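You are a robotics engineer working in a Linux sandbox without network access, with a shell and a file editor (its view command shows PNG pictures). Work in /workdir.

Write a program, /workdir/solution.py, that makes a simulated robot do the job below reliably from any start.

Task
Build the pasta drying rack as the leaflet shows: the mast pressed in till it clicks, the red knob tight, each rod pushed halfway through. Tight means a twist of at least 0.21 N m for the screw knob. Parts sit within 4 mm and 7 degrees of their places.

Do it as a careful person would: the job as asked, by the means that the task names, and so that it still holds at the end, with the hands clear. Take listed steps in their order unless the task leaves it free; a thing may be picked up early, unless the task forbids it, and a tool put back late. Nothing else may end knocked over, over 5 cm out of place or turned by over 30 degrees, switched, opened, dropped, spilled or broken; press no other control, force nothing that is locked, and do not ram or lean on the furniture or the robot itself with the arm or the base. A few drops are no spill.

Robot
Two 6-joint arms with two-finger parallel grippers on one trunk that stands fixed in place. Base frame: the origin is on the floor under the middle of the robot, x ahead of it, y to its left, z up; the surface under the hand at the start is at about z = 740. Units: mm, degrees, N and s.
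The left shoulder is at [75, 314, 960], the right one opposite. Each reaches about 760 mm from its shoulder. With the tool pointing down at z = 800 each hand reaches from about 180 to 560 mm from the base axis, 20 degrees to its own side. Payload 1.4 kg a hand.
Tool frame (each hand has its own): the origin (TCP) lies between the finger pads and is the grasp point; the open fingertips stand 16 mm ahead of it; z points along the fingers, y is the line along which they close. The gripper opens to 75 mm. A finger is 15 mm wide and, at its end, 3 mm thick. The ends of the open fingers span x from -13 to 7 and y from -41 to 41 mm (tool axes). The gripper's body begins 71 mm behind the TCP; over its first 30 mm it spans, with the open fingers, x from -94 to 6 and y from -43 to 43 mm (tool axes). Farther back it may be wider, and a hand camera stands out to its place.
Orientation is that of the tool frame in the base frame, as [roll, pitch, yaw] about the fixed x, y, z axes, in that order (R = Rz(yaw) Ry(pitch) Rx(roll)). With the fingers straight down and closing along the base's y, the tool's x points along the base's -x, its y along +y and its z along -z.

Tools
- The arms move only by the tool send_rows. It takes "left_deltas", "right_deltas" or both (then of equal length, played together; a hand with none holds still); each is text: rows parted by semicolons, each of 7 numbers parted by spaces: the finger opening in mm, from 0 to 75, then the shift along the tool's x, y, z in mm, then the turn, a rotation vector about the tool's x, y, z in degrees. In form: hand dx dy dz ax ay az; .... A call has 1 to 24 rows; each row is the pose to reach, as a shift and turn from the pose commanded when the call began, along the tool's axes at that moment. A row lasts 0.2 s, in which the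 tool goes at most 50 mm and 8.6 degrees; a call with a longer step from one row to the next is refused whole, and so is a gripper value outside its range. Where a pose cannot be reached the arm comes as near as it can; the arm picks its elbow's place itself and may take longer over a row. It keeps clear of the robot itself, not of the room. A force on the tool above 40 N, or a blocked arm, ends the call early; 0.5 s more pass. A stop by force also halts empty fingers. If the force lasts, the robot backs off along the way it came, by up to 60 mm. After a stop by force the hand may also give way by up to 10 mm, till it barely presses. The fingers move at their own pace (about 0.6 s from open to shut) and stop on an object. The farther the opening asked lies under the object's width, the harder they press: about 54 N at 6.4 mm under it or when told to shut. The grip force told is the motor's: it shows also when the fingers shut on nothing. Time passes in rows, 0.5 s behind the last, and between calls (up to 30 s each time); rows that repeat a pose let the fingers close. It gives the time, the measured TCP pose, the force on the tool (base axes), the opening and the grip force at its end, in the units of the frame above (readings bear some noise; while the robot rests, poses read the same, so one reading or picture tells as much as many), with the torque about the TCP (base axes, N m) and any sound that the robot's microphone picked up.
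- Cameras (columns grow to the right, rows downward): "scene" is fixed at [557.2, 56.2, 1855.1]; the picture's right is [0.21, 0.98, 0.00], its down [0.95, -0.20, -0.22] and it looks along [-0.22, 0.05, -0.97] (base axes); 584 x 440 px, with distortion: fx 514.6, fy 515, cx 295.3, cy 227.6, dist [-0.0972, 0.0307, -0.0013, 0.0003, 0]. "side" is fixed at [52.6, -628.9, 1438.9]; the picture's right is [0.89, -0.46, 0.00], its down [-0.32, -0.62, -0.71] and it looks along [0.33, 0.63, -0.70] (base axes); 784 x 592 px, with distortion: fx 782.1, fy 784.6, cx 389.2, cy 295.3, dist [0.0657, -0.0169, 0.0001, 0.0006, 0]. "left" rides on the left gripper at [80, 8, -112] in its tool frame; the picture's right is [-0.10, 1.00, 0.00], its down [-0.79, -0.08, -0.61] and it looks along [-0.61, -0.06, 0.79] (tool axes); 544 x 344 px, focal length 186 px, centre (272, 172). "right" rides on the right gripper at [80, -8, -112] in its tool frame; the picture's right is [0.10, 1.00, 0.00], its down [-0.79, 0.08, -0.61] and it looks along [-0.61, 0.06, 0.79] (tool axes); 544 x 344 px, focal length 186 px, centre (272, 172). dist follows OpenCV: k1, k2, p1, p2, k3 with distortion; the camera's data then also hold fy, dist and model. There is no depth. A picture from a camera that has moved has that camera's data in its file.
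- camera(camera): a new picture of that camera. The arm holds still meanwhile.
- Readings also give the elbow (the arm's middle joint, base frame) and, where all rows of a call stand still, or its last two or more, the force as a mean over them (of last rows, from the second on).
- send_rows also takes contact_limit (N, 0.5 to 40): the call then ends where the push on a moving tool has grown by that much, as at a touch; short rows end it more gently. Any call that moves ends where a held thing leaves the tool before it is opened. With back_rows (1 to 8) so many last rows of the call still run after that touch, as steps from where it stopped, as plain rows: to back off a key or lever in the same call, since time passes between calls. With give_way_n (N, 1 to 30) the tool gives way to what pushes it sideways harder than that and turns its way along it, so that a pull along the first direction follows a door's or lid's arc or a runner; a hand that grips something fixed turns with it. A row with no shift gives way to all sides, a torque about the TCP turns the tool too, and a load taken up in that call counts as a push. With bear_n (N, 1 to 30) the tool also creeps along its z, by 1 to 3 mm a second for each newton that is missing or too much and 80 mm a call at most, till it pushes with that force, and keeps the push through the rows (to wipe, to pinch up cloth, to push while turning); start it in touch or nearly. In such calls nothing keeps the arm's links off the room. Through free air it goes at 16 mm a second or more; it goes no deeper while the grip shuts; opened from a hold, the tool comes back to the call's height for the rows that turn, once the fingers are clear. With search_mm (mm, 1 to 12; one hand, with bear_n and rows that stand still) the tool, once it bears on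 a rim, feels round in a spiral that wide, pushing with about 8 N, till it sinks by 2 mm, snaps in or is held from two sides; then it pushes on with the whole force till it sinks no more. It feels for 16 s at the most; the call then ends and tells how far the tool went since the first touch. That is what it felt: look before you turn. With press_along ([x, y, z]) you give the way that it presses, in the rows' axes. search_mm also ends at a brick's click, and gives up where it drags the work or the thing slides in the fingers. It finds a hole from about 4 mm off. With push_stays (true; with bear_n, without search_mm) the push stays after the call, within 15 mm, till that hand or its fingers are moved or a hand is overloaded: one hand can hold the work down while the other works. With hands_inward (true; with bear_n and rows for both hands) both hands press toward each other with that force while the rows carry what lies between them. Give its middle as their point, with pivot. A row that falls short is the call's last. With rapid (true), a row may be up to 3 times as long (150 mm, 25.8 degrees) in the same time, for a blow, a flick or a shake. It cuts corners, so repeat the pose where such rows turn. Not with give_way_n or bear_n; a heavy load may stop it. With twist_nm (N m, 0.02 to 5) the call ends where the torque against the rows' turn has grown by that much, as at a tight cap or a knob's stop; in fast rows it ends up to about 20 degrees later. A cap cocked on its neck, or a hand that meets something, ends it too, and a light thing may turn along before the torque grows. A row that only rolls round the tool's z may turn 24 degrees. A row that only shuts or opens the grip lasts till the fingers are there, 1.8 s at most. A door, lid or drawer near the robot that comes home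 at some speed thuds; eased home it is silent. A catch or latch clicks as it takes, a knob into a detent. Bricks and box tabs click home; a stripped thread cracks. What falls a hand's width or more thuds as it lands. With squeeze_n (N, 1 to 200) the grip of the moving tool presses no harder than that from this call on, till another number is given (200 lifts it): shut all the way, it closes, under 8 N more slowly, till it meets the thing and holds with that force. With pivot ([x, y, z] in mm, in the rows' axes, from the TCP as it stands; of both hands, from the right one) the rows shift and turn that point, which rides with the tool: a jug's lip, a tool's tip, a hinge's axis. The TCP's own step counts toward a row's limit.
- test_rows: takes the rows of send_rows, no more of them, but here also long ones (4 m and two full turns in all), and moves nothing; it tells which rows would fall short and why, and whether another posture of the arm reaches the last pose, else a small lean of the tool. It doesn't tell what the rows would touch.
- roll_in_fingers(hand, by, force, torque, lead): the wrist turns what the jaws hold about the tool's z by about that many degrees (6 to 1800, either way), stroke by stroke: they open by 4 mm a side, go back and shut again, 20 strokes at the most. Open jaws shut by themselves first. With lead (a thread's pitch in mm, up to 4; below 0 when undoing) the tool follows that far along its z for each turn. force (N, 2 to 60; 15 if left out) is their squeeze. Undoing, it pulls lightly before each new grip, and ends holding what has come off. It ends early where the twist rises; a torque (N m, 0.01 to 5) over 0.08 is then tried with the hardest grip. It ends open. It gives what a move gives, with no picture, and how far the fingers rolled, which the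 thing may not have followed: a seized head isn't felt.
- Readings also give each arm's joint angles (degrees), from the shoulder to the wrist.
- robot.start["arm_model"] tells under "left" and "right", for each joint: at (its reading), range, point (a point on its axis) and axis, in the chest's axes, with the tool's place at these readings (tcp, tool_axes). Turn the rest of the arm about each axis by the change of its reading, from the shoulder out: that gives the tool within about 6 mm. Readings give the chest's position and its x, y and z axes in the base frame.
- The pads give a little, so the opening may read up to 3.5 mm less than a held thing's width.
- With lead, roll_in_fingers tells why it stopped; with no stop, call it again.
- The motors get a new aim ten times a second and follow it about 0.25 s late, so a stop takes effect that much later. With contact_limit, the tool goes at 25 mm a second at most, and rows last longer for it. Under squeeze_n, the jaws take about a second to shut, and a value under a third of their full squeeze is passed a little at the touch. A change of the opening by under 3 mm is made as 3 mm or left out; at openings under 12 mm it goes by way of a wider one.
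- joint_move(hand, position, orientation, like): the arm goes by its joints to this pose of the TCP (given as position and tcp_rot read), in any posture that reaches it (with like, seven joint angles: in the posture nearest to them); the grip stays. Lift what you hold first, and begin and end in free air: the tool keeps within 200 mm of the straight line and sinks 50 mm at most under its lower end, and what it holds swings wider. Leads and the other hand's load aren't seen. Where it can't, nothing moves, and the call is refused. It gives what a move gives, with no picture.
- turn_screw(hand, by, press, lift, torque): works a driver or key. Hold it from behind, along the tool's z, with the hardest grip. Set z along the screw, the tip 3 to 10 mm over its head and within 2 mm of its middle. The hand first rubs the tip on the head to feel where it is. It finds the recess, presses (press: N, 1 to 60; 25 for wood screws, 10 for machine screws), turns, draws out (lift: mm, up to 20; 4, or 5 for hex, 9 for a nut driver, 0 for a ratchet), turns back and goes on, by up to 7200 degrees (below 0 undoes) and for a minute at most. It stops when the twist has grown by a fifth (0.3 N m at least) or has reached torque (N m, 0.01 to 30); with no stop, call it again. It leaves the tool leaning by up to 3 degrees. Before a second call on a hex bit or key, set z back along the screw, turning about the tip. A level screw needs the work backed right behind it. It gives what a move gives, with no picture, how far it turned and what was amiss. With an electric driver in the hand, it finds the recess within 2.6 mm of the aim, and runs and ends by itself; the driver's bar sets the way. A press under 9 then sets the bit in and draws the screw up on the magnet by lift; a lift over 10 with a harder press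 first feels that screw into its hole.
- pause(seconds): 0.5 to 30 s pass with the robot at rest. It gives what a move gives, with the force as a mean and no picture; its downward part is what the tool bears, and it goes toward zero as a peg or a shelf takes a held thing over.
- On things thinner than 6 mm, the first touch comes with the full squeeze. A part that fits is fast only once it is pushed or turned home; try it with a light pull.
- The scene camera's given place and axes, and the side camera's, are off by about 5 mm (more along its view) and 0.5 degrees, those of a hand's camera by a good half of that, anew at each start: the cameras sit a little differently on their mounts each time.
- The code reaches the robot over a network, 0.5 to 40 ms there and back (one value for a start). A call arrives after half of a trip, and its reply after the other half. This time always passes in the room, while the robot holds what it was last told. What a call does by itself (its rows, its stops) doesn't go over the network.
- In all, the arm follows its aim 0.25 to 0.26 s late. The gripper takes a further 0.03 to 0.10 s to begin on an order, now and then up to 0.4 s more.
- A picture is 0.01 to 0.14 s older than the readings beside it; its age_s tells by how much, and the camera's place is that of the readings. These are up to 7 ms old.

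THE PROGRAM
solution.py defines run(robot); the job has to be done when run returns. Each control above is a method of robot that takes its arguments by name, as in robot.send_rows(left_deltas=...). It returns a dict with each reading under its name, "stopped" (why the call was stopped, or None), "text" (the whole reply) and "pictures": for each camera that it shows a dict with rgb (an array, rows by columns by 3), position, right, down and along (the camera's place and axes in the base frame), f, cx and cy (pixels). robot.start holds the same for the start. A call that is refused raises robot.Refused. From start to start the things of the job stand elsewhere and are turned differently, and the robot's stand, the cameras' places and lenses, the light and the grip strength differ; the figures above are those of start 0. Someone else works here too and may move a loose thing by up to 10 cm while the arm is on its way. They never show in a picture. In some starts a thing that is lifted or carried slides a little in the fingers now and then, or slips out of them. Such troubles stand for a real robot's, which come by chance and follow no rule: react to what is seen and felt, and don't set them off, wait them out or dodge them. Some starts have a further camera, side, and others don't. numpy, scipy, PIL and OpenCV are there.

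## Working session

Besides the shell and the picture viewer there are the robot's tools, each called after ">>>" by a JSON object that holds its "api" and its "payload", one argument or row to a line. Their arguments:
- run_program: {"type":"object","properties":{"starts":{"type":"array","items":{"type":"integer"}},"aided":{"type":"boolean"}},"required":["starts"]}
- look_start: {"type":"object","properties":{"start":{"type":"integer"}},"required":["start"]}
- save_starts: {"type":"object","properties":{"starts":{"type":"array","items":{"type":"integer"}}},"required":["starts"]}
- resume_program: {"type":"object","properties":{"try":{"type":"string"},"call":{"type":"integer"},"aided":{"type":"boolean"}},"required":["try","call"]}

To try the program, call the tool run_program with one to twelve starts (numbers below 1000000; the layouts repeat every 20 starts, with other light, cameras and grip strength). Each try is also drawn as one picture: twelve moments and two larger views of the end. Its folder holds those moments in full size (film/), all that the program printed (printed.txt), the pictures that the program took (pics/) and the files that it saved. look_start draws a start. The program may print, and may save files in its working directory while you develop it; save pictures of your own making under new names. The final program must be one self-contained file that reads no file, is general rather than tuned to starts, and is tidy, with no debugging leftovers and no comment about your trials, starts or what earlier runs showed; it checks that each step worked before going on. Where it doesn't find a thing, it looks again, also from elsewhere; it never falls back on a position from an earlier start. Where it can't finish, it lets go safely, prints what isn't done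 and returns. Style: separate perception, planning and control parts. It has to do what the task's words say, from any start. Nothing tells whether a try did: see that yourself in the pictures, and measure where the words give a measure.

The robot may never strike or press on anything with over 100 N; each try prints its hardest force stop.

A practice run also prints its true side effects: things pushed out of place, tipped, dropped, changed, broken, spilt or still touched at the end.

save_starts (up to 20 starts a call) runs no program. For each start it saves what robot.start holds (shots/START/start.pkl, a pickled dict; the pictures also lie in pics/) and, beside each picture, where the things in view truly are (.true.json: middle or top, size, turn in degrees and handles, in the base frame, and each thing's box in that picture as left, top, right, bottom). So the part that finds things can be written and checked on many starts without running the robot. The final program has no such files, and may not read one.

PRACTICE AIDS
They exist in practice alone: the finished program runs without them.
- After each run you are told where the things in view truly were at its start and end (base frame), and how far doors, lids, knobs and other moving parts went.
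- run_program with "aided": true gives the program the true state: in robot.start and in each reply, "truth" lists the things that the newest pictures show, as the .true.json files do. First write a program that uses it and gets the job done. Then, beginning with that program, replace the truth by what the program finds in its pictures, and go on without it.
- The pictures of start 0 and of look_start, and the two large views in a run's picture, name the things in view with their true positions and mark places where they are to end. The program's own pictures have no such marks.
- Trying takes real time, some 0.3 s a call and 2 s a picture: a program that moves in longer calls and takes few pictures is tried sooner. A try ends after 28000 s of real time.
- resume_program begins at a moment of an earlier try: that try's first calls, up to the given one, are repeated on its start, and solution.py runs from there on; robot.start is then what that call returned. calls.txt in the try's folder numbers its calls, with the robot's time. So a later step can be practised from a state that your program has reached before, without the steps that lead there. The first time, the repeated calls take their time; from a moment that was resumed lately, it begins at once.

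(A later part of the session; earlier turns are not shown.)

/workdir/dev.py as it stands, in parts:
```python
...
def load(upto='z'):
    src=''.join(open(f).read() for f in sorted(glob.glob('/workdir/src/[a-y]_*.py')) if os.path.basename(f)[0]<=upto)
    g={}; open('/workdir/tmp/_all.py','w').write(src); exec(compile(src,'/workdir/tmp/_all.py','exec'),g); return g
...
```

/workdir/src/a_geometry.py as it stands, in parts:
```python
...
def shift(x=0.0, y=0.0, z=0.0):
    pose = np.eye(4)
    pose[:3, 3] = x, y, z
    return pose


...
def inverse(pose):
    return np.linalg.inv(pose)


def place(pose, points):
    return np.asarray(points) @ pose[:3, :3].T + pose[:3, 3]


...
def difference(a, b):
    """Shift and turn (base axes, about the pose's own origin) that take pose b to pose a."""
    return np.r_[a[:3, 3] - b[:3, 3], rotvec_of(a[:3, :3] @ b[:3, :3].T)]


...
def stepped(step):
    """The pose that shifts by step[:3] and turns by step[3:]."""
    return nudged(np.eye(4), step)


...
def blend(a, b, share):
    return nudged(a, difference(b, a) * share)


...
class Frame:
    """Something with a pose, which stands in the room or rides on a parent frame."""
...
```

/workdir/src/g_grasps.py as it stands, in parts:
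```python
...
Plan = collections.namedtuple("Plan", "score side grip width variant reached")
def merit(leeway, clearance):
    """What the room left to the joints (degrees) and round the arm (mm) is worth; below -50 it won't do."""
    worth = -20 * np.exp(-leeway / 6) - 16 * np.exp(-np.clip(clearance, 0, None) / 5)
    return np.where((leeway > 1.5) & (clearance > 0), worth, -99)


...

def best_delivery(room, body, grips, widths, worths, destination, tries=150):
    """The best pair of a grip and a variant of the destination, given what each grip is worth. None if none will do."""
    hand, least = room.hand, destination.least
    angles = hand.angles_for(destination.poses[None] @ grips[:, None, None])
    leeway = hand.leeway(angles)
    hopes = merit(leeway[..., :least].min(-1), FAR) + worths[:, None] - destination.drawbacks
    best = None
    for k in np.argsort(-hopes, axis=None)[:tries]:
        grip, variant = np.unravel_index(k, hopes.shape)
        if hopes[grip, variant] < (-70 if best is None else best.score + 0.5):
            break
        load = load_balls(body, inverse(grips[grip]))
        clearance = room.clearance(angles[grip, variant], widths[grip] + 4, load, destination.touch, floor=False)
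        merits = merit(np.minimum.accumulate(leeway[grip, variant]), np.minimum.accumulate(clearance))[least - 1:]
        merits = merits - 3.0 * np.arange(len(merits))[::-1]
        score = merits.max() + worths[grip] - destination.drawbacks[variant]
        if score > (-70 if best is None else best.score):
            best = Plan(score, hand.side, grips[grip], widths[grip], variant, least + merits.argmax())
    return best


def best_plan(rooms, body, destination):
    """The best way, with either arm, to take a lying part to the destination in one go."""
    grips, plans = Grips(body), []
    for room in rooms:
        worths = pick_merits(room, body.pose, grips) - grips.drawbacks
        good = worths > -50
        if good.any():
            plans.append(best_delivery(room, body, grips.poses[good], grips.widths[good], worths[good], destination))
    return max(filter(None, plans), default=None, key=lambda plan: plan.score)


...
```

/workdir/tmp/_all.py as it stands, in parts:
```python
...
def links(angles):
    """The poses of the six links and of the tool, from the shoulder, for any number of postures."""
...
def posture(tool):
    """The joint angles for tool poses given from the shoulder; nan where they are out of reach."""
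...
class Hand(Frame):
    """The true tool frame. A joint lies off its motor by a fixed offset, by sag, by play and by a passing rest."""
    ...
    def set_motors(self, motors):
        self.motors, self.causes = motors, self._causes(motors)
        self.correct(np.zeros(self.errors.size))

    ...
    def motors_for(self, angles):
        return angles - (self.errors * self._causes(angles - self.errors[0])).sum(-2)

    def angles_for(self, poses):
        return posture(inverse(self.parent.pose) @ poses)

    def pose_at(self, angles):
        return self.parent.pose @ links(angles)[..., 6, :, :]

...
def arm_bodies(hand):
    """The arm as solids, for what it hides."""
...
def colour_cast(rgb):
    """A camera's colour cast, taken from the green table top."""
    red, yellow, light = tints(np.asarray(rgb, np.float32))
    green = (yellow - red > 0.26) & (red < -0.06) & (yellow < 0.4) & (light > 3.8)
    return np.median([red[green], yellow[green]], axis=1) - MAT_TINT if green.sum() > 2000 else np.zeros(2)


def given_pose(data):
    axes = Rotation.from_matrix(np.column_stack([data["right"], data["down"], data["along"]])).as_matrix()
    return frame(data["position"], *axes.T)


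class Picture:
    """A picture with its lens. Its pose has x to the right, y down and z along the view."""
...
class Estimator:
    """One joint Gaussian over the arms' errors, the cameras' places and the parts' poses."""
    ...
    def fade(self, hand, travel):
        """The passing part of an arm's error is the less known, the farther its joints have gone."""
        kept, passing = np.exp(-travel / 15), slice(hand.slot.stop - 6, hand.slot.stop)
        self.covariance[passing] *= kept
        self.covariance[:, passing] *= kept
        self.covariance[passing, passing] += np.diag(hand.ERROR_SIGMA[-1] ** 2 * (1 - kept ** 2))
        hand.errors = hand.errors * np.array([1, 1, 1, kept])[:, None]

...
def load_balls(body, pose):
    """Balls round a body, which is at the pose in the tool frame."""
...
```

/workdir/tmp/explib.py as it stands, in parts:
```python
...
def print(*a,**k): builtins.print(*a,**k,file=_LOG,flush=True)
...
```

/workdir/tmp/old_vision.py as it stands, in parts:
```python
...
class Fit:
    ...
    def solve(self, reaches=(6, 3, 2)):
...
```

```bash
cd /workdir; python3 - <<'EOF'
s=open('/workdir/src/g_grasps.py').read()
a=s.index("def best_delivery("); b=s.index("def best_plan(")
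s=s[:a]+'''def best_delivery(room, body, grips, widths, worths, destination, batches=12):
    """The best pair of a grip and a variant of the destination, given what each grip is worth. None if none will do."""
    hand, least = room.hand, destination.least
    angles = hand.angles_for(destination.poses[None] @ grips[:, None, None]).reshape(-1, destination.poses.shape[1], 6)
    grip_of, variant_of = np.divmod(np.arange(len(angles)), len(destination.poses))
    leeway = np.minimum.accumulate(hand.leeway(angles), axis=1)
    worths = worths[grip_of] - destination.drawbacks[variant_of]
    hopes = merit(leeway[:, least - 1], FAR) + worths
    order = np.argsort(-hopes)
    best = Plan(-70, *[None] * 5)
    for batch in np.split(order[:100 * batches], range(100, min(len(order), 100 * batches), 100)):
        batch = batch[hopes[batch] > best.score + 0.5]
        if not len(batch):
            break
        clearance = room.clearance(angles[batch, least - 1], widths[grip_of[batch]].max() + 4, floor=False)
        bounds = merit(leeway[batch, least - 1], clearance) + worths[batch]
        for k, bound in sorted(zip(batch, bounds), key=lambda pair: -pair[1])[:25]:
            if bound > best.score + 0.5:
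                grip, width = grips[grip_of[k]], widths[grip_of[k]]
                clearance = room.clearance(angles[k], width + 4, load_balls(body, inverse(grip)), destination.touch, False)
                merits = merit(leeway[k], np.minimum.accumulate(clearance))[least - 1:]
                merits = merits - 2.0 * np.arange(len(merits))[::-1] + worths[k]
                if merits.max() > best.score:
                    best = Plan(merits.max(), hand.side, grip, width, variant_of[k], least + merits.argmax())
    return best if best.side else None


'''+s[b:]
open('/workdir/src/g_grasps.py','w').write(s)
EOF
cat > src/h_control.py <<'EOF'


# =====================================================================================
# Control: the robot, its soft arms and its cameras
# =====================================================================================

class Setback(Exception):
    """A step didn't go as planned; it may be tried afresh."""


class Slipped(Setback):
    """The held part has left the fingers."""


def read_pose(readings, side):
    pose = shift(*readings[side + "_position"])
    pose[:3, :3] = Rotation.from_euler("xyz", readings[side + "_tcp_rot"], degrees=True).as_matrix()
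    return pose


class Arm:
    """Moves one arm in true joint angles. Its aims lead the motors by their friction and by the push that is wanted."""

    def __init__(self, rig, side):
        self.rig, self.side, self.hand = rig, side, Hand(side)
        rig.estimator.add(self.hand.parent, (6, 4, 4, 0.5, 0.7, 0.3))
        rig.estimator.add(self.hand, Hand.ERROR_SIGMA)
        self.aim_pose = read_pose(rig.readings, side)
        mount = inverse(self.aim_pose) @ given_pose(rig.readings["pictures"][side])
        self.camera = rig.estimator.add(Frame(mount, self.hand), (1.8, 1.8, 2.2, 0.3, 0.3, 0.3))
        self.friction, self.lead = JOINT_FRICTION.copy(), np.zeros(6)
        self.opening, self.width, self.held = MAX_OPENING, MAX_OPENING, None
        self.hand.set_motors(self.aim)

    @property
    def aim(self):
        return posture(inverse(SHOULDERS[self.side]) @ self.aim_pose)

    @property
    def lag(self):
        return self.aim - self.hand.motors

    def take_readings(self, readings):
        motors = posture(inverse(SHOULDERS[self.side]) @ read_pose(readings, self.side))
        if not np.isnan(motors).any():
            moved = np.abs(motors - self.hand.motors)
            self.hand.trail = np.where(moved > 0.15, -np.sign(self.aim - motors), self.hand.trail)
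            if moved.max() > 0.12:
                self.rig.estimator.fade(self.hand, moved.max())
            self.hand.set_motors(motors)
        self.hand.opening = readings[self.side + "_grip_width"]

    def send(self, aims, **options):
        """Sends the motors through the aims, one a row, with rows put in where a step is too long."""
        aims = np.clip(np.vstack([self.aim, aims]), JOINT_RANGES[:, 0] + 0.3, JOINT_RANGES[:, 1] - 0.3)
        aims[:, 2] = np.minimum(aims[:, 2], 174.5).clip(STRAIGHT_ELBOW)
        counts = np.ceil(self._strides(aims) / 1.15 + 1e-6).astype(int)
        aims = np.vstack([np.linspace(a, b, count + 1)[1:] for a, b, count in zip(aims, aims[1:], counts)])
        poses = SHOULDERS[self.side] @ links(aims)[:, 6]
        for chunk in np.array_split(poses, -(-len(poses) // 24)):
            local = inverse(self.aim_pose) @ chunk
            rows = np.round(np.hstack([local[:, :3, 3], Rotation.from_matrix(local[:, :3, :3]).as_rotvec(degrees=True)]), 3)
            text = ";".join(f"{self.opening:.1f} " + " ".join(f"{value:.3f}" for value in row) for row in rows)
            self.aim_pose = self.aim_pose @ stepped(rows[-1])
            reply = self.rig.call("send_rows", **{self.side + "_deltas": text}, **options)
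            if reply["stopped"]:
                self.anchor()
                raise (Slipped if self.held and self.hand.opening < self.width - 6 else Setback)(str(reply["stopped"]))
        return reply

    def _strides(self, postures):
        """The steps between postures, as shares of a brisk row."""
        poses = links(postures)[:, 6]
        local = inverse(poses[:-1]) @ poses[1:]
        return np.max([np.linalg.norm(local[:, :3, 3], axis=1) / 40, np.abs(np.diff(postures, axis=0)).max(1) / 9,
                       np.degrees(Rotation.from_matrix(local[:, :3, :3]).magnitude()) / 7], axis=0)

    def anchor(self):
        """Makes the aim known again, after the robot has changed it."""
        self.aim_pose, self.lead = read_pose(self.rig.readings, self.side), np.zeros(6)

    def push_lead(self, angles, force, point=None, torque=(0, 0, 0)):
        """How far the aims must lead for the tool to exert a force (N) at a point (tool frame) and a torque (N m)."""
        at = place(self.hand.pose_at(angles), np.zeros(3) if point is None else point)
        jacobian = self.hand.jacobian(angles, at)
        return (np.degrees(jacobian[:3]).T @ force / 1000 + jacobian[3:].T @ torque) / JOINT_STIFFNESS

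    def follow(self, waypoints, pace=1.0, lead=None, rest=1, **options):
        """Goes through true joint angles, easing in and out. lead(angles) gives the lead for a push on the way."""
        waypoints = np.vstack([self.hand.angles, waypoints])
        if np.isnan(waypoints).any():
            raise Setback("out of reach")
        fine = np.vstack([waypoints[:1]] + [np.linspace(a, b, 9)[1:] for a, b in itertools.pairwise(waypoints)])
        along = np.r_[0, np.cumsum(self._strides(fine) + 1e-9)]
        count = int(np.ceil(along[-1] / pace + min(2.0, 4 * along[-1] / pace)))
        speeds = np.minimum(np.minimum(np.arange(count) + 0.7, np.arange(count)[::-1] + 0.5), 2.2)
        angles = np.column_stack([np.interp(np.cumsum(speeds) / speeds.sum() * along[-1], along, joint) for joint in fine.T])
        motors = self.hand.motors + (self.hand.motors_for(angles) - self.hand.motors_for(waypoints[0]))
        drag, aims = np.clip((self.lag - self.lead) / self.friction, -1, 1), []
        for before, after, true in zip([self.hand.motors, *motors], motors, angles):
            drag = np.clip(drag + (after - before) / 0.12, -1, 1)
            self.lead = np.zeros(6) if lead is None else lead(true)
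            aims.append(after + drag * self.friction + self.lead)
        return self.send(aims + aims[-1:] * rest, **options)

    def line(self, pose, pace=0.5, **options):
        """Takes the tool straight to a pose."""
        start = self.hand.pose
        miss = difference(pose, start)
        count = int(max(np.linalg.norm(miss[:3]) / 12, np.linalg.norm(miss[3:]) / 4)) + 1
        return self.follow(self.hand.angles_for(np.array([blend(start, pose, (k + 1) / count) for k in range(count)])), pace, **options)

    def trim(self, pose, point, tolerances, axes=None, tries=4):
        """Brings a point of the tool to where it is when the tool has the pose, by the finer joints where they can.

        The tolerances are along and about the axes. Tells whether they were met.
        """
        weights = np.kron(np.eye(2), np.eye(3) if axes is None else axes[:3, :3].T) / np.asarray(tolerances, float)[:, None]
        for attempt in range(tries + 1):
            miss = weights @ difference(pose @ shift(*point), self.hand.pose @ shift(*point))
            if np.abs(miss).max() < 1 or attempt == tries:
                break
            effect = weights @ self.hand.jacobian(self.hand.angles, place(self.hand.pose, point))
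            options = []
            for coarse in itertools.product((0, 1), repeat=3):
                used = np.r_[coarse, 1, 1, 1]
                change = np.linalg.solve(effect.T @ effect * np.outer(used, used) + 0.2 * np.eye(6), used * (effect.T @ miss))
                scatter = (effect[:, :3] ** 2).sum(0) @ coarse * 0.15 ** 2
                options.append((((effect @ change - miss) ** 2).sum() + scatter, change))
            self.follow([self.hand.angles + min(options, key=lambda option: option[0])[1]])
        return np.abs(miss).max() < 1

    def slacken(self):
        """Sets the aims on the motors, so that the arm pushes on nothing."""
        self.lead = np.zeros(6)
        self.send([self.hand.motors])

    def set_opening(self, opening, **options):
        self.opening = opening
        self.send([self.aim] * 2, **options)


class Rig:
    """The robot with all that is known of its arms and cameras."""

    def __init__(self, robot):
        self.robot, self.readings, self.estimator = robot, dict(robot.start), Estimator()
        self.arms = {side: Arm(self, side) for side in SHOULDERS}
        self.cameras, self.casts = {}, {}
        for name, data in robot.start["pictures"].items():
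            self.casts[name] = colour_cast(data["rgb"])
            self.cameras[name] = (self.arms[name].camera if name in self.arms
                                  else self.estimator.add(Frame(given_pose(data)), (4, 4, 8, 0.45, 0.45, 0.45)))

    def call(self, name, **arguments):
        reply = getattr(self.robot, name)(**arguments)
        self.readings.update(reply)
        for arm in self.arms.values():
            arm.take_readings(self.readings)
        return reply

    def picture(self, name, data=None):
        data = data or self.robot.camera(camera=name)["pictures"][name]
        picture = Picture(self.cameras[name], data, self.casts[name])
        picture.screens = [STAND] + [body for arm in self.arms.values() for body in arm_bodies(arm.hand)]
        return picture
EOF
grep -n "text" -m3 tmp/explib.py; python3 - <<'EOF'
import pickle
st,log=pickle.load(open('/workdir/runs/005_start0/log.pkl','rb'))
seen=set()
for n,k,o in log:
    key=(n,str(o.get('stopped'))[:12],tuple(sorted(k)))
    if key not in seen:
        seen.add(key); print(key, [x for x in o.keys()]); print('   ',' | '.join(l for l in o['text'].split('\n') if not any(w in l for w in ('right','chest','elbow','joint')))[:600])
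EOF
```

```text
61:def brief(o): return ' | '.join(l for l in o['text'].split('\n') if not any(w in l for w in ('right','chest','elbow','joint')))
('send_rows', 'None', ('right_deltas',)) ['stopped', 'text', 't', 'left_position', 'left_tcp_rot', 'left_contact_force', 'left_torque', 'left_grip_width', 'left_grip_force', 'left_joint angles', 'left_elbow', 'right_position', 'right_tcp_rot', 'right_contact_force', 'right_torque', 'right_grip_width', 'right_grip_force', 'right_joint angles', 'right_elbow', "right joints allow a turn about the tool's z of", 'chest position', 'chest axes', 'pictures']
    t: 4.8 | left_position: [226.5, 500.0, 964.1] | left_tcp_rot: [-179.6, -0.9, -179.4] | left_contact_force: [0.0, -0.4, 0.1] | left_torque: [-0.01, 0.04, -0.01] | left_grip_width: 75.0 | left_grip_force: 0.0
('send_rows', 'None', ('left_deltas',)) ['stopped', 'text', 't', 'left_position', 'left_tcp_rot', 'left_contact_force', 'left_torque', 'left_grip_width', 'left_grip_force', 'left_joint angles', 'left_elbow', 'right_position', 'right_tcp_rot', 'right_contact_force', 'right_torque', 'right_grip_width', 'right_grip_force', 'right_joint angles', 'right_elbow', "left joints allow a turn about the tool's z of", 'chest position', 'chest axes', 'pictures']
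    t: 9.7 | left_position: [395.2, 105.2, 1068.2] | left_tcp_rot: [179.8, 34.0, 149.3] | left_contact_force: [-2.3, 1.3, -1.6] | left_torque: [0.05, 0.04, -0.02] | left_grip_width: 75.0 | left_grip_force: 0.1
('joint_move', 'None', ('hand', 'orientation', 'position')) ['stopped', 'text', 't', 'left_position', 'left_tcp_rot', 'left_contact_force', 'left_torque', 'left_grip_width', 'left_grip_force', 'left_joint angles', 'left_elbow', 'right_position', 'right_tcp_rot', 'right_contact_force', 'right_torque', 'right_grip_width', 'right_grip_force', 'right_joint angles', 'right_elbow', 'chest position', 'chest axes', 'pictures']
    t: 23.9 | left_position: [398.0, 101.4, 1045.0] | left_tcp_rot: [-179.9, 32.9, 149.9] | left_contact_force: [2.8, -1.3, 2.1] | left_torque: [0.01, 0.03, -0.01] | left_grip_width: 75.0 | left_grip_force: 0.1
('send_rows', 'stopped in r', ('left_deltas',)) ['stopped', 'text', 't', 'left_position', 'left_tcp_rot', 'left_contact_force', 'left_torque', 'left_grip_width', 'left_grip_force', 'left_joint angles', 'left_elbow', 'right_position', 'right_tcp_rot', 'right_contact_force', 'right_torque', 'right_grip_width', 'right_grip_force', 'right_joint angles', 'right_elbow', "left joints allow a turn about the tool's z of", 'chest position', 'chest axes', 'stops so far', 'stopped in row 2 (left hand)', 'pictures']
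    t: 36.5 | left_position: [425.6, 276.0, 759.6] | left_tcp_rot: [-178.9, 20.5, 179.7] | left_contact_force: [-1.3, -0.8, 2.4] | left_torque: [0.03, 0.07, 0.02] | left_grip_width: 0.0 | left_grip_force: 0.1 | stops so far: 1, the hardest at 43 N | stopped in row 2 (left hand): the force on the tool passed its limit at 43 N (the readings are from after the stop); the commanded pose is now the measured one
('send_rows', 'None', ('contact_limit', 'left_deltas')) ['stopped', 'text', 't', 'left_position', 'left_tcp_rot', 'left_contact_force', 'left_torque', 'left_grip_width', 'left_grip_force', 'left_joint angles', 'left_elbow', 'right_position', 'right_tcp_rot', 'right_contact_force', 'right_torque', 'right_grip_width', 'right_grip_force', 'right_joint angles', 'right_elbow', "left joints allow a turn about the tool's z of", 'chest position', 'chest axes', 'stops so far', 'pictures']
    t: 41.1 | left_position: [435.5, 275.0, 797.0] | left_tcp_rot: [-179.0, 19.2, 179.6] | left_contact_force: [-3.1, 0.7, 0.7] | left_torque: [0.01, 0.03, -0.02] | left_grip_width: 0.0 | left_grip_force: 0.1 | stops so far: 1, the hardest at 43 N
('send_rows', 'None', ('bear_n', 'left_deltas')) ['stopped', 'text', 't', 'left_position', 'left_tcp_rot', 'left_contact_force', 'left_mean force', 'left_torque', 'left_grip_width', 'left_grip_force', 'left_joint angles', 'left_elbow', 'right_position', 'right_tcp_rot', 'right_contact_force', 'right_mean force', 'right_torque', 'right_grip_width', 'right_grip_force', 'right_joint angles', 'right_elbow', "left joints allow a turn about the tool's z of", 'chest position', 'chest axes', 'stops so far', 'pictures']
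    t: 43.2 | left_position: [450.8, 274.3, 758.9] | left_tcp_rot: [-179.0, 19.0, 179.6] | left_contact_force: [-5.5, 0.2, 6.7] | left_mean force: [-3.89, 0.33, 1.85] | left_torque: [-0.01, 0.04, 0.06] | left_grip_width: 0.0 | left_grip_force: 0.1 | stops so far: 1, the hardest at 43 N
('send_rows', 'None', ('bear_n', 'left_deltas', 'press_along')) ['stopped', 'text', 't', 'left_position', 'left_tcp_rot', 'left_contact_force', 'left_mean force', 'left_torque', 'left_grip_width', 'left_grip_force', 'left_joint angles', 'left_elbow', 'right_position', 'right_tcp_rot', 'right_contact_force', 'right_mean force', 'right_torque', 'right_grip_width', 'right_grip_force', 'right_joint angles', 'right_elbow', "left joints allow a turn about the tool's z of", 'chest position', 'chest axes', 'stops so far', 'pictures']
    t: 47.2 | left_position: [452.1, 274.2, 757.6] | left_tcp_rot: [-178.9, 20.6, 179.7] | left_contact_force: [-5.6, 1.2, 17.4] | left_mean force: [-0.74, 0.15, 5.54] | left_torque: [-0.02, 0.19, -0.01] | left_grip_width: 0.0 | left_grip_force: 0.2 | stops so far: 1, the hardest at 43 N
```

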